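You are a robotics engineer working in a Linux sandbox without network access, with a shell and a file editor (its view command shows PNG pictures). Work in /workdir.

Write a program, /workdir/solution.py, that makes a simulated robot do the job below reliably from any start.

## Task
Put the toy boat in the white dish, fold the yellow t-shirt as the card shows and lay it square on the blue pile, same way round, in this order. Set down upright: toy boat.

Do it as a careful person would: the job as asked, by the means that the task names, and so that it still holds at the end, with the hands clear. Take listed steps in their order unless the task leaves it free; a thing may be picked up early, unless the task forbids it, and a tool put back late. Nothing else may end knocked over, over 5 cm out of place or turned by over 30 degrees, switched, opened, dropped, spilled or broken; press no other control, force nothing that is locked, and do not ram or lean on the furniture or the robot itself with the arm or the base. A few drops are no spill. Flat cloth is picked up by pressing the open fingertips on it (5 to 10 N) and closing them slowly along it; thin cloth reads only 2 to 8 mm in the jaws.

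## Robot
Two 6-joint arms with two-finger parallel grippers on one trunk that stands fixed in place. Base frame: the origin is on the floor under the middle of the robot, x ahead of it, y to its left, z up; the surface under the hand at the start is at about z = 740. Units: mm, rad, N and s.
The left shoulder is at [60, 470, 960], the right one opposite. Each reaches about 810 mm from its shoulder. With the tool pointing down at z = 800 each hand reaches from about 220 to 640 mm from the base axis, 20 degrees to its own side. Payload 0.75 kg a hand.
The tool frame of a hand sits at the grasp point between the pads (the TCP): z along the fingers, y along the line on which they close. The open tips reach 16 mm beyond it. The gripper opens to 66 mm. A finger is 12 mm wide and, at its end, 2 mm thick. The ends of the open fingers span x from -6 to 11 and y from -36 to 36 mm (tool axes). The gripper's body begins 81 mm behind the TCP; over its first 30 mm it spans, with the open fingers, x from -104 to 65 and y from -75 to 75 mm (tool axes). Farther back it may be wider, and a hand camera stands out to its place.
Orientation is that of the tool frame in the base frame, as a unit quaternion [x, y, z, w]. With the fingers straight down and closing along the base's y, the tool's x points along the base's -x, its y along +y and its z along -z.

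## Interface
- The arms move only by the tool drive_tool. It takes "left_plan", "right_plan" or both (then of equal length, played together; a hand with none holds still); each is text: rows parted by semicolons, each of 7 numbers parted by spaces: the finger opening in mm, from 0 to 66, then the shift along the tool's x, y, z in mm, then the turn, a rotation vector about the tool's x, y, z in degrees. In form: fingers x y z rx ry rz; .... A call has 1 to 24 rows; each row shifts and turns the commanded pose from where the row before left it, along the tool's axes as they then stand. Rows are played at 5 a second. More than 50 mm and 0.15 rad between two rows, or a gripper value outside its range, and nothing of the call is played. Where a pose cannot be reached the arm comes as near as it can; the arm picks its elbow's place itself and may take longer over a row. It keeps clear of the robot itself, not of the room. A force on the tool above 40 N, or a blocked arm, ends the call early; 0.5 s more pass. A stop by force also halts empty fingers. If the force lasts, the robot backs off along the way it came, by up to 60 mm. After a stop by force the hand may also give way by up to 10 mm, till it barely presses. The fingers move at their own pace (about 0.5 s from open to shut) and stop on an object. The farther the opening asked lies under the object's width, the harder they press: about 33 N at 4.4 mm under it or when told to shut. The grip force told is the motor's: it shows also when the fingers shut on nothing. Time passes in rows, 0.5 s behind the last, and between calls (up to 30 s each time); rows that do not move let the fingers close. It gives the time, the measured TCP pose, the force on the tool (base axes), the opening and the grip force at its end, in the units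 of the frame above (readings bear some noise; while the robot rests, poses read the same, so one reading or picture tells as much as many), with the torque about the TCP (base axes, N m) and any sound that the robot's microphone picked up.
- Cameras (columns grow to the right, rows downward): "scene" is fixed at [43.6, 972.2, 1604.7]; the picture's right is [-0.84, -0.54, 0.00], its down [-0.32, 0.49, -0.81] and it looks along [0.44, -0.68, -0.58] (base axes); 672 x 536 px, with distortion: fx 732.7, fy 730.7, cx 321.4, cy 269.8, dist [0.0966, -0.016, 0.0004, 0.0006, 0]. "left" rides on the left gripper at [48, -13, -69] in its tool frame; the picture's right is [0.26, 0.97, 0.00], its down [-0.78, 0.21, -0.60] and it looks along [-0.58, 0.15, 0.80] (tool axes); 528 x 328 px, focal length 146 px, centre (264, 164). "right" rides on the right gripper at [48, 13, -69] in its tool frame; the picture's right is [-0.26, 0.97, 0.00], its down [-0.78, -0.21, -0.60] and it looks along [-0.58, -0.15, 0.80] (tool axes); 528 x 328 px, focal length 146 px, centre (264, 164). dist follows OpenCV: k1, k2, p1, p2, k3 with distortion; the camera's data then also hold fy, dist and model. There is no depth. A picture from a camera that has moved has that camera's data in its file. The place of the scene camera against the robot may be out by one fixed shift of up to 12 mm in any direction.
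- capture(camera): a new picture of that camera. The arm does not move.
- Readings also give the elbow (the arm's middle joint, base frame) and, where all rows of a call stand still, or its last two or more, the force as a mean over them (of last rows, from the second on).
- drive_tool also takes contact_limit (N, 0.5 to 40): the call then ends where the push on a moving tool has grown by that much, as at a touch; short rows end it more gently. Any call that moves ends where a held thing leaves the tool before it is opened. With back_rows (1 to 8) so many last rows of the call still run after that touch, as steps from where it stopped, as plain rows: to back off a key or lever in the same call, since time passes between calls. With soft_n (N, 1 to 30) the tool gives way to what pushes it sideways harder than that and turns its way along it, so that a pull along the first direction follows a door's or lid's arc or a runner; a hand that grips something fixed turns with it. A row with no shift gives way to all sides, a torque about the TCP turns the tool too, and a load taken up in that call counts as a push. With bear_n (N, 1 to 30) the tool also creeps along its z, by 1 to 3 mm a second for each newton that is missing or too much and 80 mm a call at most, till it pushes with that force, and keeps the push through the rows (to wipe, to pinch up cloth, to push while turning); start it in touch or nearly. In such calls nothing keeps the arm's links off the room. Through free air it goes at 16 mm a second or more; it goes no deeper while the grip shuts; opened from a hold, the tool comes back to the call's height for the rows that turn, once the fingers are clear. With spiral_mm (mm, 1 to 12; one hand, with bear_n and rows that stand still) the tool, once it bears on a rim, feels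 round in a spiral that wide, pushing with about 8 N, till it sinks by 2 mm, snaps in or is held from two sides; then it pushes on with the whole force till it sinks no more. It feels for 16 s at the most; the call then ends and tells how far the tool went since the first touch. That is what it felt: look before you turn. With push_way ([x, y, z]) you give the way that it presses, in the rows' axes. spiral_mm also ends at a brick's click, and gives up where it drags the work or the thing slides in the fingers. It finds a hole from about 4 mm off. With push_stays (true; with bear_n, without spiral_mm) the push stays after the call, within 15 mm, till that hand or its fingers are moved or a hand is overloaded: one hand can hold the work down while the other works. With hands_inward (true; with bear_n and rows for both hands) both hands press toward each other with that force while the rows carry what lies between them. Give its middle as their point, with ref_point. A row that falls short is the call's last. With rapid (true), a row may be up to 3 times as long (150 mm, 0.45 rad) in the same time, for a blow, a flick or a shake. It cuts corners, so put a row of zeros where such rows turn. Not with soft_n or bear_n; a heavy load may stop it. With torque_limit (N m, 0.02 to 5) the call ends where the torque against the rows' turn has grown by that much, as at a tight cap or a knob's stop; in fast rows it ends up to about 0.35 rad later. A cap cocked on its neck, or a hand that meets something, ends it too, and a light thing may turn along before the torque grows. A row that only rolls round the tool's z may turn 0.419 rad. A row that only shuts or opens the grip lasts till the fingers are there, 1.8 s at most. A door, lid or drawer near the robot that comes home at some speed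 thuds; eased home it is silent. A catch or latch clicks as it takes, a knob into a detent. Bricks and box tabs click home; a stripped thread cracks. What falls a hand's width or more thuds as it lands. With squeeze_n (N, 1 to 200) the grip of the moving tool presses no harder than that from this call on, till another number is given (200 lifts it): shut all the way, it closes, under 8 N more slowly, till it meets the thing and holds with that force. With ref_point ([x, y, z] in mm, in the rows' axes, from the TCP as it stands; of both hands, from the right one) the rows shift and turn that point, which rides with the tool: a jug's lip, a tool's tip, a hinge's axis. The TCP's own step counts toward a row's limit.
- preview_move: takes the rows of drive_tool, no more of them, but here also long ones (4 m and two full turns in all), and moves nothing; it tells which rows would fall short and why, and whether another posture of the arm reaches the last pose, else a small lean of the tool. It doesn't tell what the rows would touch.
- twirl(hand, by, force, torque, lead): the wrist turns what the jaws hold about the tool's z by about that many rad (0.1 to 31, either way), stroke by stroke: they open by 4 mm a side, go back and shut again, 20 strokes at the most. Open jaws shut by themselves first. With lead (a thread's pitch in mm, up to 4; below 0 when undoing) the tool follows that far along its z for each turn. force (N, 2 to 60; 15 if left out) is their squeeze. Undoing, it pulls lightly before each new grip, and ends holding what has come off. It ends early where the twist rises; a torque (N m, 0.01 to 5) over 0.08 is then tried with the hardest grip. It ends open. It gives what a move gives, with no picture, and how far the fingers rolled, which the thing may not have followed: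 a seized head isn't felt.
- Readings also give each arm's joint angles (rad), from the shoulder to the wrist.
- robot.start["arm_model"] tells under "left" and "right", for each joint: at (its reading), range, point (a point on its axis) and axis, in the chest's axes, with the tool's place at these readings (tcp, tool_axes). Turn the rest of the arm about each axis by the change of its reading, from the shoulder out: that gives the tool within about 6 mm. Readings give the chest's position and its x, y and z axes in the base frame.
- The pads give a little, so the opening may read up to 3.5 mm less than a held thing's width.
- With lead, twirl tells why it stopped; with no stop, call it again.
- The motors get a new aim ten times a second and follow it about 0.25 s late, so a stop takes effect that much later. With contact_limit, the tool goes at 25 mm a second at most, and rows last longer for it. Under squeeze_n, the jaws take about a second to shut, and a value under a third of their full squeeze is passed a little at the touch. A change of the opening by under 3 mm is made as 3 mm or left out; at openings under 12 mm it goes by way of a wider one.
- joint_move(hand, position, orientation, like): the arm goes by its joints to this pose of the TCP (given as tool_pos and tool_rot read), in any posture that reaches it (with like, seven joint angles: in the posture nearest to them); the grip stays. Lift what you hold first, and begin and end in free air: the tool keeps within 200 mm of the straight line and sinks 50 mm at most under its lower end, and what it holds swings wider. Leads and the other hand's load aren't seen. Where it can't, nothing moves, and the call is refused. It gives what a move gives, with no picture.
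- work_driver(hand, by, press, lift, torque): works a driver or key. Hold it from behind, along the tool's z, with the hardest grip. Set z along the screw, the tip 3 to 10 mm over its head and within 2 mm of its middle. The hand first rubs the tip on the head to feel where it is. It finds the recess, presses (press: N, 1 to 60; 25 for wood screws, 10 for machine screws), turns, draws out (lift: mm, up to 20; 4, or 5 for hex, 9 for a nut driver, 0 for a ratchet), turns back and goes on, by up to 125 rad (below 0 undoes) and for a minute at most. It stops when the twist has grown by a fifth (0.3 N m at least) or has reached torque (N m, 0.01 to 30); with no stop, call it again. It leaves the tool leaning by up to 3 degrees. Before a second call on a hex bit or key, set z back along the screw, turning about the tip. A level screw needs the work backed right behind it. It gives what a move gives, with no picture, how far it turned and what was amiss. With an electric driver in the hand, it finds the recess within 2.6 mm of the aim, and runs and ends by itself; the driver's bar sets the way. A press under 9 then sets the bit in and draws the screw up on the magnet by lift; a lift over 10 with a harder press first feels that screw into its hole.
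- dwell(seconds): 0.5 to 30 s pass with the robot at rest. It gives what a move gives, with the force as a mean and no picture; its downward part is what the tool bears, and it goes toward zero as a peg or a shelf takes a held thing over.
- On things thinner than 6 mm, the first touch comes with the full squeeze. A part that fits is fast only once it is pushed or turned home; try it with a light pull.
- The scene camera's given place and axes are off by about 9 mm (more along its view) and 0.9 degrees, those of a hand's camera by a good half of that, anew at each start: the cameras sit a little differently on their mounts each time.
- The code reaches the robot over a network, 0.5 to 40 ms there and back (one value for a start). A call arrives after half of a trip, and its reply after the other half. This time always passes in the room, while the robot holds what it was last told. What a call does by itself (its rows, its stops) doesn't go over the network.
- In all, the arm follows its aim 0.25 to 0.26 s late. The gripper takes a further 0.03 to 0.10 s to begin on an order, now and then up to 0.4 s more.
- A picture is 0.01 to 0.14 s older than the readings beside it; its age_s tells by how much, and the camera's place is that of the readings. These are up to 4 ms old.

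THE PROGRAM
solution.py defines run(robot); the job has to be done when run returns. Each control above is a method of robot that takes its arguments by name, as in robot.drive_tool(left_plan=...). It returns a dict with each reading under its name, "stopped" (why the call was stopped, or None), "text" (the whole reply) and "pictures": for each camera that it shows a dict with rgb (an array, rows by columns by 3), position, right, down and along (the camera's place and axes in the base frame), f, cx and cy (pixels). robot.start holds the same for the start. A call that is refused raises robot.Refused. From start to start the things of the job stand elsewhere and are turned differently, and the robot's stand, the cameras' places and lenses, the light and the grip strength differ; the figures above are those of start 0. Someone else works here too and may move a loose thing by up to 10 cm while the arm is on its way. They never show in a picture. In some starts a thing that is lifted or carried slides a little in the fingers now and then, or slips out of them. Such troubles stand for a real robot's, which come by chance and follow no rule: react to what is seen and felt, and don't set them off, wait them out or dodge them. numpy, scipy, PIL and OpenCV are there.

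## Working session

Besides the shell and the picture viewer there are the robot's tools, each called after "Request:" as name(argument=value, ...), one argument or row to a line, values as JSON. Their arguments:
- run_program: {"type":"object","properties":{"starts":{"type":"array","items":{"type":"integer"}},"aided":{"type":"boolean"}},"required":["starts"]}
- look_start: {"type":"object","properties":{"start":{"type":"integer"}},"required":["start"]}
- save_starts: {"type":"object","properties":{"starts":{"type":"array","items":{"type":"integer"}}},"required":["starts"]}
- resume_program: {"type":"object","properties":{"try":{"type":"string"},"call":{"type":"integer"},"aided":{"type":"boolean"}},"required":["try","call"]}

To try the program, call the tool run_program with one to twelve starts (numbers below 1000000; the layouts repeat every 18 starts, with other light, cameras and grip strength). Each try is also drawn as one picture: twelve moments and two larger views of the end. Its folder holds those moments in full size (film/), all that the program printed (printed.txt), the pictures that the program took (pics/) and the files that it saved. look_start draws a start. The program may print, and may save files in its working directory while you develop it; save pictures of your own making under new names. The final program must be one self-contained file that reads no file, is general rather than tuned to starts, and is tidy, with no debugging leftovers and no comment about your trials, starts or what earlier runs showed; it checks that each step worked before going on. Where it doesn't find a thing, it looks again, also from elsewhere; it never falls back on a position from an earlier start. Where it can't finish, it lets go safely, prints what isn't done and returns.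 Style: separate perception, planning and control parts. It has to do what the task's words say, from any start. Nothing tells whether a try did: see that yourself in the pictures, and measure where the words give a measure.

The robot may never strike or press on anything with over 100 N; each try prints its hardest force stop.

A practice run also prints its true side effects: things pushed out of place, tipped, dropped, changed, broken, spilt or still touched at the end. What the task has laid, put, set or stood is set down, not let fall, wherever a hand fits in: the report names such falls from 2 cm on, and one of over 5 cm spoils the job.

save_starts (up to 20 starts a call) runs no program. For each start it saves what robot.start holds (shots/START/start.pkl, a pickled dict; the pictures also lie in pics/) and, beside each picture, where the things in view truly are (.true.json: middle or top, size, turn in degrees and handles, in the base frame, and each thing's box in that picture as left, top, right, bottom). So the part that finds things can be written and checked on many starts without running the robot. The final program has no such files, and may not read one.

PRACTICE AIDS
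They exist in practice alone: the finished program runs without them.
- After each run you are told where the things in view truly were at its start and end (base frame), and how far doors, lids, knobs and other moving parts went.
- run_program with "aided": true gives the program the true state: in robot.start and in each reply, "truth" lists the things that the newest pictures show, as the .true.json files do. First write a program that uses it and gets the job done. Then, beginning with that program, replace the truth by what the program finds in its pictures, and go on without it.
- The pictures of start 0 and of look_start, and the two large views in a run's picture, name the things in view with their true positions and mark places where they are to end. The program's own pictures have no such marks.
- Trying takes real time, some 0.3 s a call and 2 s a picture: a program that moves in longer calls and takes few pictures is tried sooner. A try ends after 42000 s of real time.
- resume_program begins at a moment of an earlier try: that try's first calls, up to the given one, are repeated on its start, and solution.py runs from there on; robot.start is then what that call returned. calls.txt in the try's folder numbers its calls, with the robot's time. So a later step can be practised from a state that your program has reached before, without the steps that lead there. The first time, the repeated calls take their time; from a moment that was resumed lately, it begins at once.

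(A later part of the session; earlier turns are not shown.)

```bash
cd /workdir/dev; cat src/p47_shirt.py src/p50_plan.py
```

```text
# ======================================================================================
# Perception: the yellow shirt
# ======================================================================================
# The shirt's frame has its origin between the collar's tips; u runs to the hem, v to the left.

LENGTH, HALF_WIDTH, ARMPIT = 432.0, 158.0, 185.0
CLOTH = Grid((60, -620), (780, 520), 2.0)


def traced(corners, spacing=10.0):
    """Evenly spaced points along a polyline."""
    corners = np.asarray(corners, float)
    way = np.concatenate([[0], np.cumsum(norm(np.diff(corners, axis=0)))])
    at = np.linspace(0, way[-1], int(way[-1] / spacing) + 2)
    return np.column_stack([np.interp(at, way, corners[:, k]) for k in (0, 1)])


def mirrored(points):
    return np.asarray(points, float) * [1, -1]


HALF_COLLAR = traced([(13, 0), (10, 25), (1, 49), (15, 65)], 5)
COLLAR = np.vstack([HALF_COLLAR, mirrored(HALF_COLLAR)])
SHOULDER_SEAM = traced([(20, 75), (30, 100), (42, 130)])
SIDE_SEAM = traced([(ARMPIT + 20, HALF_WIDTH), (LENGTH - 30, HALF_WIDTH)])
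HEM = traced([(LENGTH, -130), (LENGTH, 130)])
FLAT_OUTLINE = np.vstack([COLLAR, SHOULDER_SEAM, mirrored(SHOULDER_SEAM), SIDE_SEAM, mirrored(SIDE_SEAM), HEM])


HEM_END = np.vstack([HEM, SIDE_SEAM[-12:], mirrored(SIDE_SEAM[-12:])])
HEM_PANEL = Grid((LENGTH - 130, -130), (LENGTH - 34, 130), 4.0).xy.reshape(-1, 2)

Grasp = namedtuple("Grasp", "point inward facing", defaults=(None,))


def hem_frame(left, right):
    """The frame of a shirt with the hem's corners at these points."""
    yaw = heading(left - right) - np.pi / 2
    return Frame((left + right) / 2 - LENGTH * direction(yaw), yaw)


def outline_of(mask):
    """Points round a mask on the CLOTH grid, 4 mm apart and anticlockwise, and the inward normal at each."""
    cells = max(cv2.findContours(mask.astype(np.uint8), cv2.RETR_EXTERNAL, cv2.CHAIN_APPROX_NONE)[0], key=len)
    ring = CLOTH.xy[cells[:, 0, 1], cells[:, 0, 0]]
    ring = ndimage.gaussian_filter1d(traced(np.vstack([ring, ring[:1]]), 4.0)[:-1], 2.0, axis=0, mode="wrap")
    return ring, turned(unit(np.roll(ring, -2, axis=0) - np.roll(ring, 2, axis=0)), np.pi / 2)


def folded_box(mask, yaw):
    """The rectangle that the edges of a folded shirt follow, with its long sides about along `yaw`."""
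    ring, inward = outline_of(CLOTH.fill(hull(CLOTH, CLOTH.opened(mask, 6))))
    for _ in range(3):
        askew = wrap(2 * (heading(inward.T) - yaw) + np.pi) / 2
        yaw += np.average(askew, weights=np.exp(-(askew / 0.3) ** 2))
    low, high = np.percentile(turned(ring, -yaw), [7, 93], axis=0)
    return Box(turned((low + high) / 2, yaw), yaw, high - low)


def blue_mask(shots, z):
    picture, quality = mosaic(shots, CLOTH, z)
    return CLOTH.opened(is_blue(picture) & (quality > 0), 2)


def yellow_mask(shots, z):
    picture, quality = mosaic(shots, CLOTH, z)
    return CLOTH.opened(is_yellow(picture) & (quality > 0), 2)


def slopes(function):
    """The Jacobian of a function that is only smooth over whole millimetres."""
    return lambda x: np.array([function(x + h) - function(x - h) for h in np.eye(len(x))]).T / 2


class Cloth:
    """The yellow shirt as seen from above. Its outline is what the pictures agree on at height z."""

    def __init__(self, shots, room, z):
        self.shots, self.z = shots, z  #DBG
        own = (room.card.distance(CLOTH.xy) > 0) & (room.dish.distance(CLOTH.xy) > -5)
        off_pile = room.pile.distance(CLOTH.xy) > 12
        votes, prints, weights = np.zeros((3,) + CLOTH.shape)
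        for shot in shots:
            picture, quality = flatten(shot, CLOTH, z)
            yellow = CLOTH.opened(is_yellow(picture) & own & (quality > 0), 2)
            coloured = is_red(picture) & own | is_blue(picture) & off_pile
            printed = coloured & (CLOTH.depth(yellow) > -30) & (room.dish.distance(CLOTH.xy) > 0)
            shirt = CLOTH.closed(yellow | printed, 4)
            shirt |= (CLOTH.depth(CLOTH.depth(shirt) > -70) > 70) & (CLOTH.depth(CLOTH.opened(printed, 4)) > -80)
            votes += quality * ndimage.binary_fill_holes(shirt)
            prints += quality * printed
            weights += quality
        self.mask = ndimage.binary_fill_holes(largest(CLOTH.opened(votes > 0.72 * weights, 4)))
        self.printed = CLOTH.area(self.mask & (prints > 0.4 * weights))
        self.depth_map = CLOTH.depth(self.mask)
        self.points = CLOTH.xy[self.mask]
        picture = mosaic(shots, CLOTH, z)[0]
        self.shade = np.log(np.maximum(picture[..., :2].mean(axis=2), 0.02))
        self.emblem = CLOTH.xy[largest(is_red(picture) & own & (self.depth_map > -25) & (self.shade > -2.5))]
        if CLOTH.area(self.mask) < 8000:
            raise Mishap("the shirt is not where it was expected")

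    def depth(self, points):
        return CLOTH.sample(self.depth_map, points, -500.0)

    def fit(self, outline, guess):
        """The frame near `guess` that lays the outline's points best onto the cloth's edge."""
        def misses(x):
            return self.depth(Frame(x[:2], x[2] / 200).world(outline))

        x = np.append(guess.centre, guess.yaw * 200)
        for scale in (25.0, 8.0, 3.0):
            x = least_squares(misses, x, loss="cauchy", f_scale=scale, jac=slopes(misses)).x
        return Frame(x[:2], x[2] / 200)

    def agreement(self, outline, frame, within=9.0):
        """The share of an outline that lies on the cloth's edge."""
        return np.mean(np.abs(self.depth(frame.world(outline))) < within)

    def creasing(self, points):
        """How strongly folds show in the shading at these points; about 0.04 for smooth cloth."""
        relief = cv2.GaussianBlur(self.shade, None, 1.0) - cv2.GaussianBlur(self.shade, None, 4.0)
        return np.percentile(np.abs(CLOTH.sample(relief, points)), 97)

    def stitched_edge(self):
        """The longest stretch of the outline that has a hem's stitching beside it, as points."""
        ring, inward = outline_of(self.mask)
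        shade = CLOTH.sample(self.shade, ring[:, None] + inward[:, None] * np.arange(1.0, 27.0)[:, None])
        line = np.minimum(shade[:, :-10], shade[:, 10:]) - shade[:, 5:-5]
        line = ndimage.median_filter(ndimage.uniform_filter1d(line, 5, axis=0, mode="wrap").max(axis=1), 9, mode="wrap")
        bend = np.abs(wrap(np.roll(heading(inward.T), 4) - np.roll(heading(inward.T), -4)))
        stitched = (line > 0.022) & (bend < 0.6)
        start = np.argmin(stitched)
        return np.roll(ring, -start, axis=0)[largest(np.roll(stitched, -start))]

    def tips(self):
        """The corners and lobes that stick out, as (tip, inward direction, sharpness)."""
        cover = cv2.filter2D(self.mask.astype(np.float32), -1, CLOTH.disc(44) / CLOTH.disc(44).sum())
        rim = CLOTH.xy[self.mask & (self.depth_map < 3)]
        sharpness = 0.5 - CLOTH.sample(cover, rim)
        found = []
        for k in np.argsort(-sharpness):
            if sharpness[k] > 0.1 and all(norm(rim[k] - tip) > 55 for tip, _, _ in found):
                near = self.points[norm(self.points - rim[k]) < 44]
                found.append((rim[k], heading(near.mean(axis=0) - rim[k]), sharpness[k]))
        return found

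    def fitted_hem(self):
        """The shirt's frame by the outline of a smooth hem and the side seams next to it, or None."""
        best, best_score = None, 0.85
        for (a, _, _), (b, _, _) in itertools.permutations(self.tips(), 2):
            if 1.6 * HALF_WIDTH < norm(a - b) < 2.2 * HALF_WIDTH:
                frame = hem_frame(a, b)
                score = np.mean(self.depth(frame.world(HEM_PANEL)) > 0) ** 2
                if score > 0.6:
                    frame = self.fit(HEM_END, frame)
                    score *= self.agreement(HEM_END, frame, 14.0) * min(0.06 / self.creasing(frame.world(HEM_PANEL)), 1)
                    if score > best_score:
                        best, best_score = frame, score
        return best

    def stitched_hem(self):
        """The shirt's frame by stitching that runs from one corner to another, farther than on a cuff; or None."""
        stitches, tips = self.stitched_edge(), np.array([tip for tip, _, _ in self.tips()])
        if len(stitches) < 45 or len(tips) < 2:
            return None
        gaps = norm(tips[:, None] - stitches[[-1, 0]])
        left, right = tips[gaps.argmin(axis=0)]
        return hem_frame(left, right) if gaps.min(axis=0).max() < 90 and 215 < norm(left - right) < 345 else None

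    def edge(self, frame, u, side):
        """How far the cloth reaches to one side of a frame's axis at u (side +1: left, -1: right)."""
        local = frame.local(self.points)
        return (side * local[np.abs(local[:, 0] - u) < 6, 1]).max(initial=0.0)

    def farthest(self, way, among=None, band=18.0):
        """A point just inside the cloth where it reaches out farthest in a direction."""
        points = self.points if among is None else self.points[among]
        reach = points @ unit(way)
        tip = points[np.argmax(reach)]
        return points[(reach > reach.max() - band) & (norm(points - tip) < 2.5 * band)].mean(axis=0)


# ======================================================================================
# Planning: poses of the hands
# ======================================================================================

CAMERA_MOUNT = np.array([48.0, 0.0, -69.0])
DISH_FLOOR, DISH_RIM, BOAT_TOP, HEAP_HEIGHT = 5.0, 22.0, 41.0, 85.0


def least_lean(hand, pose_at, most=1.65):
    """The first of the poses pose_at(lean) that the arm reaches, or None."""
    for lean in np.arange(0.0, most, 0.02):
        pose = pose_at(lean)
        if within_span(hand, pose):
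            return pose if reachable(hand, pose) else None
    return None


def headroom(pose, room):
    """How far the gripper's body stays above the table, the pile, the dish with the boat, and the leaning card."""
    points = body_points(pose)
    card_face = TABLE_Z + 3 * (room.card.local(points)[:, 0] + room.card.size[0] / 2)
    in_dish = room.dish.distance(points)
    floor = np.select([room.card.distance(points) < 0, room.pile.distance(points) < 8, in_dish < -15, in_dish < 8],
                      [card_face, PILE_TOP, TABLE_Z + BOAT_TOP, TABLE_Z + DISH_RIM], TABLE_Z)
    return (points[:, 2] - floor).min()


def pinch_choices(room, hand, grasp, z):
    """(cost, pose) with both fingertips level; cheap ones are upright and close along the wanted direction."""
    tip, toward, closing = at_height(grasp.point, z), azimuth(hand, grasp.point), grasp.inward
    yaws, leans = np.meshgrid(closing + np.radians(np.arange(0, 360, 15)), np.arange(-0.6, 0.95, 0.06))
    askew = np.abs(wrap(yaws - toward))
    cost = 0.6 * wrap(2 * (yaws + np.pi / 2 - closing)) ** 2 / 4 + leans ** 2 + 0.01 * askew
    if grasp.facing is not None:
        cost[np.abs(wrap(yaws - grasp.facing)) > 1.2] = np.inf
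    setback = np.moveaxis(direction(yaws) * np.sin(leans), 0, -1) * (WRIST_TO_TCP + TCP_TO_TIP)
    cost[(norm(tip[:2] - SHOULDER[hand][:2] - setback) > WRIST_SPAN) | (askew > 2.1)] = np.inf
    choices = []
    for k in np.flatnonzero(np.isfinite(cost)):
        pose = tip_pose(tip, tool_axes(yaws.flat[k], leans.flat[k]))
        clear = headroom(pose, room) if reachable(hand, pose) else 0.0
        if clear > 2:
            choices.append((cost.flat[k] + 0.05 * max(16 - clear, 0), pose))
    return sorted(choices, key=lambda choice: choice[0])


def pinch_poses(room, grasps, z, holding={}):
    """Poses for one or two hands that pinch, clear of each other and of a hand that is holding; or None."""
    choices = {hand: pinch_choices(room, hand, grasp, z) for hand, grasp in grasps.items()}
    if len(grasps) + len(holding) > 1:
        choices = {hand: own[:40] + own[40::4] for hand, own in choices.items()}
    choices.update({hand: [(0.0, pose)] for hand, pose in holding.items()})
    for choice in sorted(itertools.product(*choices.values()), key=lambda pair: sum(c[0] for c in pair)):
        poses = [pose for _, pose in choice]
        if len(poses) == 1 or hand_gap(*poses) > 16:
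            return dict(zip(grasps, poses))
    return None


def off_the_things(room, grasp):
    """The grasp moved into the cloth as far as it takes for the fingers to miss the pile and the dish."""
    for inset in np.arange(0.0, 61.0, 5.0):
        point = inside(grasp, inset).point
        if room.pile.distance(point) > 36 and room.dish.distance(point) > 24 and point[0] > 212:
            return inside(grasp, inset)
    return None


def inside(grasp, inset):
    return grasp._replace(point=grasp.point + direction(grasp.inward) * inset)


def view_pose(hand, target, distance, yaw=None):
    """Has the hand's camera look at a point, from as steeply above as it can."""
    toward = azimuth(hand, target)

    def pose_at(lean):
        axes = tool_axes(toward if yaw is None else yaw, lean, toward)
        sight = axes @ unit([-0.07, 0.0, 1.0])
        return Pose(np.asarray(target, float) - sight * distance - axes @ CAMERA_MOUNT, axes)

    pose = least_lean(hand, pose_at, 1.2) or made_reachable(hand, pose_at(0.3))
    if pose is None:
        raise OutOfReach("a place can't be looked at")
    return pose


# ======================================================================================
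# Planning: the boat
# ======================================================================================

DECK_Z = TABLE_Z + 15

Berth = namedtuple("Berth", "centre z yaw cost")
Carry = namedtuple("Carry", "hand take stand")


def boat_grip(hand, tip, yaw, pitch):
    """A pose that closes across a hull lying along `yaw`, rolled only as far as the reach demands."""
    side = yaw + np.copysign(np.pi / 2, wrap(azimuth(hand, tip) - yaw))
    roll_axis = np.array([np.sin(side), -np.cos(side), 0.0])
    return least_lean(hand, lambda roll: tip_pose(tip + UP * 20 * np.sin(roll),
                                                  from_rotvec(roll_axis * roll) @ tool_axes(yaw, pitch)), 0.6)


def plan_boat_carry(hand, boat, berths):
    """Poses to take the boat and to stand it in one of the berths, with the jaws as level as can be."""
    hold = np.array([-0.1 * boat.size[0], 0.0])
    best, best_cost = None, np.inf
    for flip, pitch in itertools.product((0, np.pi), np.arange(0.0, 0.8, 0.1)):
        take = boat_grip(hand, at_height(boat.world(hold), TABLE_Z + 5), boat.yaw + flip, pitch)
        if take is None or abs(wrap(boat.yaw + flip - azimuth(hand, boat.centre))) > 2.0:
            continue
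        for berth, nod in itertools.product(berths, (0.0, -0.15, 0.15, -0.3, 0.3)):
            cost = take.R[2, 1] ** 2 + 0.1 * pitch ** 2 + nod ** 2 + berth.cost
            if cost < best_cost:
                tip = at_height(berth.centre + turned(hold, berth.yaw - flip), berth.z + 5 + 20 * abs(nod))
                stand = boat_grip(hand, tip, berth.yaw, pitch + nod)
                if stand is not None and cost + stand.R[2, 1] ** 2 < best_cost:
                    best, best_cost = Carry(hand, take, stand), cost + stand.R[2, 1] ** 2
    return best


def plan_boat(room, shirt, boat):
    """Straight into the dish if one hand can do that well, else first to where the other takes over."""
    nearest = min(HANDS, key=lambda hand: norm(room.dish.centre - SHOULDER[hand][:2]))
    direct = plan_boat_carry(nearest, boat, dish_berths(nearest, room.dish))
    if direct is not None and abs(direct.take.R[2, 1]) < 0.33:
        return direct
    return plan_boat_carry(other(nearest), boat, handover_berths(other(nearest), room, shirt, boat)) or direct


def dish_berths(hand, dish):
    return [Berth(dish.centre, TABLE_Z + DISH_FLOOR, azimuth(hand, dish.centre) + off, 0.02 * abs(off))
            for off in (0, -0.3, 0.3, -0.6, 0.6)]


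def handover_berths(hand, room, shirt, boat):
    """Free spots on the table where the other hand can take the boat over and go on to the dish."""
    taker, spots = other(hand), ROOM.xy[::5, ::5].reshape(-1, 2)
    heap = ROOM.depth(shirt)
    free = np.minimum.reduce([room.dish.distance(spots), room.pile.distance(spots), -ROOM.sample(heap, spots),
                              room.card.distance(spots) - 40, ROOM.sample(ROOM.depth(ROOM.fill(room.table)), spots)])
    reach = np.maximum(*(norm(spots - SHOULDER[h][:2]) for h in HANDS))
    over_heap = (ROOM.sample(heap, np.linspace(spots, room.dish.centre, 8)) > 0).mean(axis=0)
    way = norm(spots - boat.centre) + norm(spots - room.dish.centre)
    cost = (np.maximum(reach - 600, 0) + 6 * np.maximum(45 - free, 0) + 0.5 * way + 400 * over_heap) / 1000
    berths = []
    for index in np.argsort(cost)[:12]:
        spot = spots[index]
        lean = max(norm(spot - SHOULDER[taker][:2]) - 560, 0) / 220
        for yaw in np.radians(np.arange(-45, 46, 15)):
            roll = lean * np.sin(yaw - azimuth(taker, spot))
            berths.append(Berth(spot, TABLE_Z, yaw, cost[index] + roll ** 2))
    return berths


def obstacle_heights(room, shirt):
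    """How high a carried boat has to be over each cell of the ROOM grid."""
    heights = np.zeros(ROOM.shape)
    for near, height in ((room.dish.distance(ROOM.xy) < 55, DISH_RIM),
                         (room.pile.distance(ROOM.xy) < 55, PILE_TOP - TABLE_Z + 8),
                         (ROOM.depth(shirt) > -35, HEAP_HEIGHT)):
        heights[near] = np.maximum(heights[near], height)
    return heights


def low_route(start, end, heights):
    """Points from start to end, as (x, y, lift), that go round high things rather than over them."""
    best, best_cost = None, np.inf
    share = np.linspace(0, 1, int(norm(end - start) / 30) + 3)
    for bulge in np.arange(-120, 121, 15):
        points = start + np.outer(share, end - start) + np.outer(np.sin(np.pi * share), left_of(unit(end - start))) * bulge
        lift = ndimage.maximum_filter1d(ROOM.sample(heights, points), 3) + 16
        cost = lift.sum() + abs(bulge)
        if cost < best_cost:
            best, best_cost = np.column_stack([points, lift]), cost
    return best
```

```bash
cd /workdir/dev; cat src/p55_clothplan.py src/p60_job.py
```

```text
# ======================================================================================
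# Planning: where the shirt is laid
# ======================================================================================

PINCH_REACH = 720.0
EDGE_INSET = 12.0
FOLD_AT = 219.0
PULL = 105.0
SEAM_ALLOWANCE = 6.0
SHIRT_FOOTPRINT = traced([(0, 52), (45, 135), (110, 222), (190, 195), (180, 158), (430, 156), (430, -156),
                          (180, -158), (190, -195), (110, -222), (45, -135), (0, -52)], 30)
STRIP_FOOTPRINT = traced([(15, 55), (45, 85), (430, 90), (440, 0), (430, -158), (45, -135), (15, -55)], 30)
STRIP_REACHES = [("left", (420, 70), 672), ("right", (420, -70), 695), ("right", (385, -146), 705)]


def spare_reach(hand, tips):
    """How much farther from its shoulder the hand could bring its fingertips; less so close to the trunk."""
    tips = np.asarray(tips)
    height = tips[..., 2] - TABLE_Z
    most = np.interp(height, [0, 50, 160, 260, 360, 460, 520], [722, 752, 778, 778, 768, 740, 718])
    cramped = np.maximum(270 - 0.3 * height - tips[..., 0], 0) * (tips[..., 2] < TRUNK_TOP)
    return most - 1.7 * cramped - norm(tips[..., :2] - SHOULDER[hand][:2])


def shift_into_reach(tips):
    """The same small shift added to all of {hand: point}, so that the hands get there."""
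    shift = np.zeros(3)
    for _ in range(20):
        for hand, tip in tips.items():
            spare = spare_reach(hand, tip + shift)
            shift[:2] -= 0.5 * min(spare, 0) * unit(spare_reach(hand, tip + shift + np.eye(2, 3)) - spare)
            shift[0] += max(215 - (tip + shift)[0], 0) * (tip[2] < TRUNK_TOP + 20)
    return {hand: tip + shift for hand, tip in tips.items()}


def free_table(room):
    """For each cell of the ROOM grid, how far cloth lying there is from harm."""
    return np.minimum.reduce([room.pile.distance(ROOM.xy), room.dish.distance(ROOM.xy) - 12,
                              room.card.distance(ROOM.xy) - 10, ROOM.depth(ROOM.fill(room.table)) + 30,
                              ROOM.xy[..., 0] - TRUNK_FACE])


def margins(room, origins, yaw, footprint, reaches):
    """For each origin, the room to spare round a footprint and in the (hand, point, distance) reaches."""
    spare = [ROOM.sample(free_table(room), origins[:, None] + turned(footprint, yaw), -100.0).min(axis=1)]
    spare += [most - norm(origins + turned(point, yaw) - SHOULDER[hand][:2]) for hand, point, most in reaches]
    return -10 * np.logaddexp.reduce(-np.array(spare) / 10)


def best_frame(room, grid, yaws, footprint, reaches):
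    """Of the frames with an origin on the grid and one of the yaws (degrees), the one with most to spare, and how much."""
    origins, yaws = grid.xy.reshape(-1, 2), np.radians(yaws)
    spare = np.array([margins(room, origins, yaw, footprint, reaches) for yaw in yaws])
    best_yaw, best_origin = np.unravel_index(spare.argmax(), spare.shape)
    print('best_frame', origins[best_origin], np.degrees(yaws[best_yaw]), spare.max())  #DBG
    return Frame(origins[best_origin], yaws[best_yaw]), spare.max()


def plan_open_lay(room):
    """Where a shirt that hangs from two tips first touches the table; it is laid from there along -u."""
    footprint = traced([(-350, 250), (-290, 250), (-240, 175), (-90, 175), (-90, -175), (-240, -175),
                        (-290, -250), (-350, -250)], 30)
    return best_frame(room, Grid((480, -340), (660, 0), 10), np.arange(-15, 31, 5), footprint,
                      [("left", (0, 200), 735), ("right", (0, -200), 735),
                       ("left", (-110, 150), 690), ("right", (-110, -150), 690)])[0]


def plan_hem_swap(room):
    """Where the hem is put down so that either hand reaches either corner; u points away from the body."""
    footprint = traced([(20, 170), (20, -170), (-250, -170), (-250, 170), (20, 170)], 30)
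    return best_frame(room, Grid((340, -140), (460, 60), 10), np.arange(70, 101, 5), footprint,
                      [(hand, (0, v), PINCH_REACH) for hand in HANDS for v in (-150, 150)] + [("left", (-180, 150), 750)])[0]


def plan_sleeve_grasps(cloth, room, tried):
    """The two tips of the cloth that are likeliest its sleeves: sharp, far apart and away from the hem.

    A heap's longest lobe is rather the collar. Pairs of points in `tried` come last.
    """
    tips, hem = cloth.tips(), cloth.stitched_edge()
    worth = np.array([400 * sharpness for _, _, sharpness in tips])
    points = np.array([tip for tip, _, _ in tips]).reshape(-1, 2)
    if len(tips) > 2 and CLOTH.area(cloth.mask) < 45000:
        worth[np.argmax(norm(points - cloth.points.mean(axis=0)) + worth)] -= 120
    elif len(hem) >= 30:
        worth -= 200 * (norm(points[:, None] - hem).min(axis=1) < 70)

    def score(pair):
        ends = points[list(pair)]
        repeats = sum(norm(ends[:, None] - earlier).min(axis=0).max() < 55 for earlier in tried)
        return worth[list(pair)].sum() + norm(ends[0] - ends[1]) - 300 * repeats + 0.1 * (ends[0, 1] - ends[1, 1])

    for pair in sorted(itertools.permutations(range(len(tips)), 2), key=score, reverse=True):
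        grasps = {hand: off_the_things(room, Grasp(points[k] + direction(tips[k][1]) * 16, tips[k][1]))
                  for hand, k in zip(HANDS, pair)}
        if None not in grasps.values() and takeable(room, grasps):
            return grasps
    return None


def takeable(room, grasps):
    """Whether both hands can pinch at their grasps at once, without crossing."""
    apart = grasps["left"].point - grasps["right"].point
    return (all(norm(grasp.point - SHOULDER[hand][:2]) < PINCH_REACH for hand, grasp in grasps.items())
            and apart[1] > -80 and norm(apart) > 140 and pinch_poses(room, grasps, TABLE_Z) is not None)


def fold_line(u):
    """How far from the shirt's middle its sides are folded in. The hem's half is narrower, to stay hidden."""
    return np.interp(u, [150, 420], [91, 78])


def folded_in(point, short):
    """Where a pinched point of the shirt's side has to be taken, with what the pinch and the bend use up."""
    u, v = point
    return np.array([u - 2, np.sign(v) * (fold_line(u) - 26 - 0.44 * (abs(v) - fold_line(u)) + short)])


def plan_strip(room, frame, sleeve):
    """Where to draw the shirt by its left side, so that both hands reach what the later folds need.

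    A long pull is best, as it unrolls a right sleeve that lies tucked under.
    """
    shifts = Grid((-40, 0), (70, 150), 5).xy.reshape(-1, 2)
    best, best_score = frame, -np.inf
    for turn in np.radians(np.arange(-6, 11, 2)):
        pulls = shifts[(np.abs(shifts[:, 0]) <= 10 + 0.6 * shifts[:, 1]) & (shifts[:, 1] + turn * LENGTH >= 0)]
        origins, yaw = frame.world(pulls), frame.yaw + turn
        hem_down = spare_reach("left", at_height(origins + turned((40, 66), yaw), TABLE_Z + 44))
        off_dish = room.dish.distance(origins[:, None] + turned(SIDE_SEAM + (20, 0), yaw)).min(axis=1) - 8
        spares = [margins(room, origins, yaw, STRIP_FOOTPRINT, STRIP_REACHES), hem_down / 2, off_dish, (origins[:, 0] - 235) / 3]
        score = np.minimum(spares, 0).sum(axis=0) - np.abs(pulls - (0, PULL)) @ (0.05, 0.2) - 40 * abs(turn)
        score[(origins + turned(sleeve, yaw))[:, 0] < min(212, frame.world(sleeve)[0] - 0.1)] = -np.inf
        if score.max() > best_score:
            best, best_score = Frame(origins[score.argmax()], yaw), score.max()
    print('strip', frame, frame.local(best.centre), round(np.degrees(best.yaw - frame.yaw)), round(best_score))  #DBG
    return best


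def hem_path(frame, tip, yaw):
    """Points that take a pinched corner of the hem over toward the collar.

    Jaws that close across the strip leave a loop of slack, so such a hand stops earlier.
    """
    start, v = frame.local(tip)
    end = 2 * (FOLD_AT + 16 + 30 * np.cos(yaw - frame.yaw) ** 2) - start
    share, heights = np.array([0.04, 0.2, 0.45, 0.68, 0.88, 1.0]), np.array([30, 80, 112, 112, 76, 44])
    return np.column_stack([frame.world([(start + (end - start) * t, v) for t in share]), TABLE_Z + heights])


def plan_fold_grasps(cloth, package):
    """Where the hands take the package by its fold: near enough to the sides to catch the flaps as well."""
    local, grasps = package.local(cloth.points), {}
    for hand in HANDS:
        side = -MIRROR[hand]
        v = side * (np.percentile(side * local[np.abs(local[:, 0] - package.size[0] / 2 + 45) < 15, 1], 99) - 22)
        u = local[np.abs(local[:, 1] - v) < 8, 0].max() - 19
        grasps[hand] = Grasp(package.world((u, v)), package.yaw + np.pi, package.yaw - side * np.pi / 2)
    return grasps


def laying_paths(grips):
    """For each hand, the (u, v, height) on the pile that lay the hanging package down taut, collar first.

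    `grips` tells how far from the collar, and how far to the left of its middle, each hand holds it.
    The fingers open on the way to the last point.
    """
    collar = 36 + np.mean([length for length, _ in grips.values()]) / 2
    paths = {}
    for hand, (length, v) in grips.items():
        first, last = collar - 9, collar - length
        paths[hand] = np.array([(first + 6, v, length + 36), (first, v, length + 4), ((first + last) / 2, v, length / 2 + 12),
                                (last + 16, v, 44), (last, v, 20), (last - 16, v, 22)])
    return paths


def over_pile(pile, points):
    return np.concatenate([pile.world(points[..., :2]), PILE_TOP + points[..., 2:]], axis=-1)


def plan_pile_place(pile, paths):
    """The pile, shifted to its right as far as it takes for both hands to follow their paths over it."""
    for aside in np.arange(0.0, 240.0, 4.0):
        place = pile._replace(centre=pile.world((0, -aside)))
        if all(spare_reach(hand, over_pile(place, path)).min() >= 0 for hand, path in paths.items()):
            return place
    raise Trouble("the pile is out of reach")


def pushing_poses(pile, place):
    """First and last pose of two spread fingertips that push the pile sideways to a place, and square with it."""
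    way = np.sign(pile.local(place.centre)[1])
    axes = tool_axes(place.yaw - np.pi / 2, -0.35 * way)
    touch = -way * (pile.size[1] / 2 + 11)
    return [tip_pose(at_height(point, TABLE_Z + 13), axes)
            for point in (pile.world((4, touch - 26 * way)), place.world((4, touch + 4 * way)))]


def flaws(package, cloth, pile):
    """In which ways a shirt on the pile is not folded neatly."""
    emblem = package.local(cloth.emblem)
    checks = {"it is not the size of the others": np.abs(package.size - pile.size - SEAM_ALLOWANCE).max() < 21,
              "something sticks out": package.distance(cloth.points).max() < 14,
              "its front is not on top, in the middle": len(emblem) > 20 and emblem[:, 0].mean() < 0
              and abs(emblem[:, 1].mean()) < 20,
              "it doesn't lie square on the pile": misplacement(package, pile) < 19}
    print('  size', package.size - pile.size - SEAM_ALLOWANCE, 'out', package.distance(cloth.points).max(), 'emblem', len(emblem), emblem.mean(axis=0) if len(emblem) else None, 'crease', cloth.creasing(package.world(Grid((-10, -60), (60, 60), 4).xy.reshape(-1, 2))))  #DBG
    return [flaw for flaw, passed in checks.items() if not passed]


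def misplacement(package, pile):
    """How far the package's corners are at most from where they would be if it lay square on the pile."""
    return np.abs(pile.local(package.corners()) - pile.local(pile._replace(size=package.size).corners())).max()


def plan_flat_lay(room):
    """The shirt's frame for folding: the hands must reach its hem, also once it has been drawn to the left."""
    def plan(pull):
        offset = pull * direction(1.3)
        return best_frame(room, Grid((200, -420), (330, -200), 6), np.arange(16, 44, 3),
                          np.vstack([SHIRT_FOOTPRINT, STRIP_FOOTPRINT + offset]),
                          [("left", (10, 146), 725), ("left", (415, 140), PINCH_REACH), ("right", (420, -146), PINCH_REACH)]
                          + [(hand, offset + point, most + 25) for hand, point, most in STRIP_REACHES])

    return max(map(plan, (110, 80, 50)), key=lambda option: min(option[1], 5))[0]


# ======================================================================================
# The job: looking round
# ======================================================================================

# x, distance to the hand's own side, z, then yaw, lean and its azimuth in degrees inward
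SURVEY_VIEWS = [(330, 170, 1090, 0, 8, 0), (400, 170, 1090, 10, 35, 10), (340, 160, 960, -30, 35, -5),
                (460, 190, 970, 45, 25, 50), (400, 320, 1100, 55, 35, 60), (310, 290, 990, 85, 25, 40),
                (400, 350, 950, 15, 35, 45), (340, 410, 1110, 0, 15, 0), (450, 250, 1060, -25, 25, 10),
                (250, 170, 1070, 10, 0, 0)]
SURVEY_SHIFTS = [(0, 0, 0), (35, 50, 30), (20, -50, 60)]
TRAVEL_STEP = 75.0


def survey_pose(hand, view):
    x, side, z, *angles = view
    yaw, lean, toward = np.radians(angles)
    return Pose(np.array([x, -MIRROR[hand] * side, z], float),
                tool_axes(MIRROR[hand] * yaw, lean, MIRROR[hand] * toward))


def parked(hand):
    return survey_pose(hand, (330, 370, 1000, 15, 0, 0))


class Bench:
    """The robot at its table: arms, cameras and what stands where."""

    def __init__(self, robot):
        self.arms = Arms(robot)
        self.eyes = self.room = None
        self.busy = set()

    def survey(self):
        """Calibrates arms and cameras on a round of pictures, and finds the things in them."""
        arms = self.arms
        for hand in HANDS:
            arms.anchor(hand, survey_pose(hand, SURVEY_VIEWS[0]))
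        for shift in SURVEY_SHIFTS:
            shots = []
            for view in SURVEY_VIEWS:
                arms.go({hand: moved(survey_pose(hand, view), np.array(shift)) for hand in HANDS})
                shots += [arms.capture(hand) for hand in HANDS]
            matches = Matches(shots)
            errors, agreeing = calibrate(matches)
            if agreeing >= 200:
                arms.set_offsets({hand: errors[hand][:6] for hand in HANDS})
                self.eyes = Eyes(arms, shots, errors)
                self.dump = (shots, errors, matches.points())  #DBG
                self.room = find_room(shots, matches.points())
                if self.room is not None:
                    return shots
        raise Trouble("the table, the card, the pile or the dish can't be made out")

    def travel(self, poses, grips={}):
        """Takes empty hands to new poses, high enough over the things; the other hand makes room."""
        arms, poses = self.arms, dict(poses)
        for hand in list(poses):
            if other(hand) not in set(poses) | self.busy and norm(arms.goal[other(hand)].p - poses[hand].p) < 420:
                poses[other(hand)] = parked(other(hand))
        for hand in arms.adrift & set(poses):
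            arms.move(Leg({hand: moved(arms.goal[hand], UP * max(TABLE_Z + 150 - arms.goal[hand].p[2], 0))}))
            arms.anchor(hand, arms.goal[hand])
        try:
            self._hop(poses, grips)
        except OutOfReach:
            self._hop({hand: parked(hand) for hand in poses}, {})
            self._hop(poses, grips)

    def _hop(self, poses, grips):
        arms, legs = self.arms, []
        for share in (0.15, 0.85):
            via = {}
            for hand, pose in poses.items():
                between = blend(arms.goal[hand], pose, share)
                floor = TABLE_Z + min(125, 30 + 0.6 * norm((pose.p - arms.goal[hand].p)[:2]))
                via[hand] = moved(between, UP * max(floor - between.p[2], 0))
            legs.append(Leg(via, grips if share > 0.5 else {}, TRAVEL_STEP))
        arms.move(*legs, Leg(poses, step=40), Leg())

    def look(self, targets, distance, yaw=None):
        """One picture for each hand and its target."""
        self.travel({hand: view_pose(hand, target, distance, yaw) for hand, target in targets.items()},
                    dict.fromkeys(targets, OPEN))
        return [self.eyes.shoot(hand) for hand in targets]

    def withdraw(self):
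        self.travel({hand: parked(hand) for hand in HANDS}, dict.fromkeys(HANDS, OPEN))


def nearest_hand(point):
    return min(HANDS, key=lambda hand: norm(point[:2] - SHOULDER[hand][:2]))


# ======================================================================================
# The job: the boat
# ======================================================================================

SEARCH_SPOTS = [(450, -250), (450, 0), (450, 250), (560, -350), (600, -100), (600, 200), (300, -150), (400, -500)]


class BoatJob:
    """Stands the boat in the dish; where one hand can't reach both, the other takes over on the way."""

    def __init__(self, bench, shots):
        self.bench, self.arms = bench, bench.arms
        self.shirt = find_yellow(shots, bench.room, TABLE_Z + 25)
        boat = find_boat(shots, BENCH, DECK_Z)
        self.near = boat.centre if boat else np.array(SEARCH_SPOTS[0])

    def locate(self, name, find, near, distance):
        """Measures a thing from close above; if it isn't near, looks all over the table for it."""
        spots, target, close = iter([near, *np.array(SEARCH_SPOTS)]), near, True
        for _ in range(14):
            shots = self.bench.look({nearest_hand(target): at_height(target, DECK_Z)}, distance if close else 380)
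            thing = find(shots, Grid.around(target, 150, 1.25) if close else BENCH)
            if thing and close and norm(thing.centre - target) < 40:
                return thing
            target, close = thing.centre if thing else next(spots, None), thing is not None
            if target is None:
                break
        raise Trouble(f"the {name} can't be found")

    def locate_dish(self):
        room = self.bench.room
        dish = self.locate("dish", lambda shots, grid: find_dish(shots, grid, [room.card, room.pile]), room.dish.centre, 290)
        print('dish', dish, DBG.R.truth.get('white dish', {}).get('centre'))  #DBG
        self.bench.room = room._replace(dish=dish)

    def locate_boat(self):
        boat = self.locate("boat", lambda shots, grid: find_boat(shots, grid, DECK_Z), self.near, 220)
        print('boat', boat, DBG.R.truth.get('toy boat', {}).get('centre'))  #DBG
        self.near = boat.centre
        return boat

    def take(self, hand, pose):
        arms = self.arms
        self.bench.travel({hand: moved(pose, UP * 40)}, {hand: 52.0})
        arms.move(Leg({hand: moved(pose, UP * 6)}, step=20))
        arms.settle([hand])
        arms.move(Leg({hand: pose}), Leg(grips={hand: SHUT}), squeeze_n=20)
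        print('grip', arms.opening[hand], arms.tip(hand) - tip_of(pose))  #DBG
        if arms.opening[hand] < 12:
            raise Mishap("the fingers missed the boat")

    def bring(self, hand, start, end):
        """Carries the boat low over the table, to just above where it is to stand."""
        route = low_route(tip_of(start)[:2], tip_of(end)[:2], obstacle_heights(self.bench.room, self.shirt))
        joints = np.linspace(inverse(hand, start), inverse(hand, end), len(route))
        held = self.arms.move(*(Leg({hand: tip_pose([x, y, TABLE_Z + 8 + lift], forward(hand, q).R)}, step=35)
                                for q, (x, y, lift) in zip(joints, route)), Leg())
        self.near = self.arms.tip(hand)[:2]
        if not held or self.arms.opening[hand] < 12:
            raise Mishap("the boat slipped or the move was cut short")

    def set_down(self, hand, pose):
        arms = self.arms
        arms.move(Leg({hand: moved(pose, UP * 12)}, step=20))
        arms.settle([hand])
        arms.move(Leg({hand: moved(pose, -UP * 2)}, step=7), Leg())
        print('down', arms.opening[hand], arms.tip(hand) - tip_of(pose), arms.force[hand])  #DBG

    def let_go(self, hand):
        """Opens the fingers, once whatever they still hold is down."""
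        arms = self.arms
        if 12 < arms.opening[hand] < 45 and arms.tip(hand)[2] > TABLE_Z + 30:
            arms.move(Leg({hand: moved(arms.goal[hand], UP * (TABLE_Z + 10 - arms.tip(hand)[2]))}, step=8), contact_limit=6)
        arms.move(Leg(grips={hand: 46.0}), Leg(), Leg({hand: moved(arms.goal[hand], UP * 70)}, step=25), squeeze_n=200)

    def carry(self, hand, take, stand):
        dish = self.bench.room.dish
        self.take(hand, take)
        self.bring(hand, take, stand)
        if dish.distance(tip_of(stand)) < 0 and not rim_shows(self.bench.eyes.shoot(hand), dish):
            print("The dish has been moved.")
            self.bring(hand, stand, take)
            stand = take
        self.set_down(hand, stand)

    def run(self):
        for _ in range(10):
            self.locate_dish()
            boat, room = self.locate_boat(), self.bench.room
            if room.dish.distance(boat.corners()).max() < -3:
                return
            plan = plan_boat(room, self.shirt, boat)
            if plan is None:
                raise Trouble("the boat or the dish is out of reach")
            try:
                self.carry(*plan)
            except Mishap as mishap:
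                print("Trying again:", mishap)
            self.let_go(plan.hand)
        raise Trouble("the boat is not in the dish")
```

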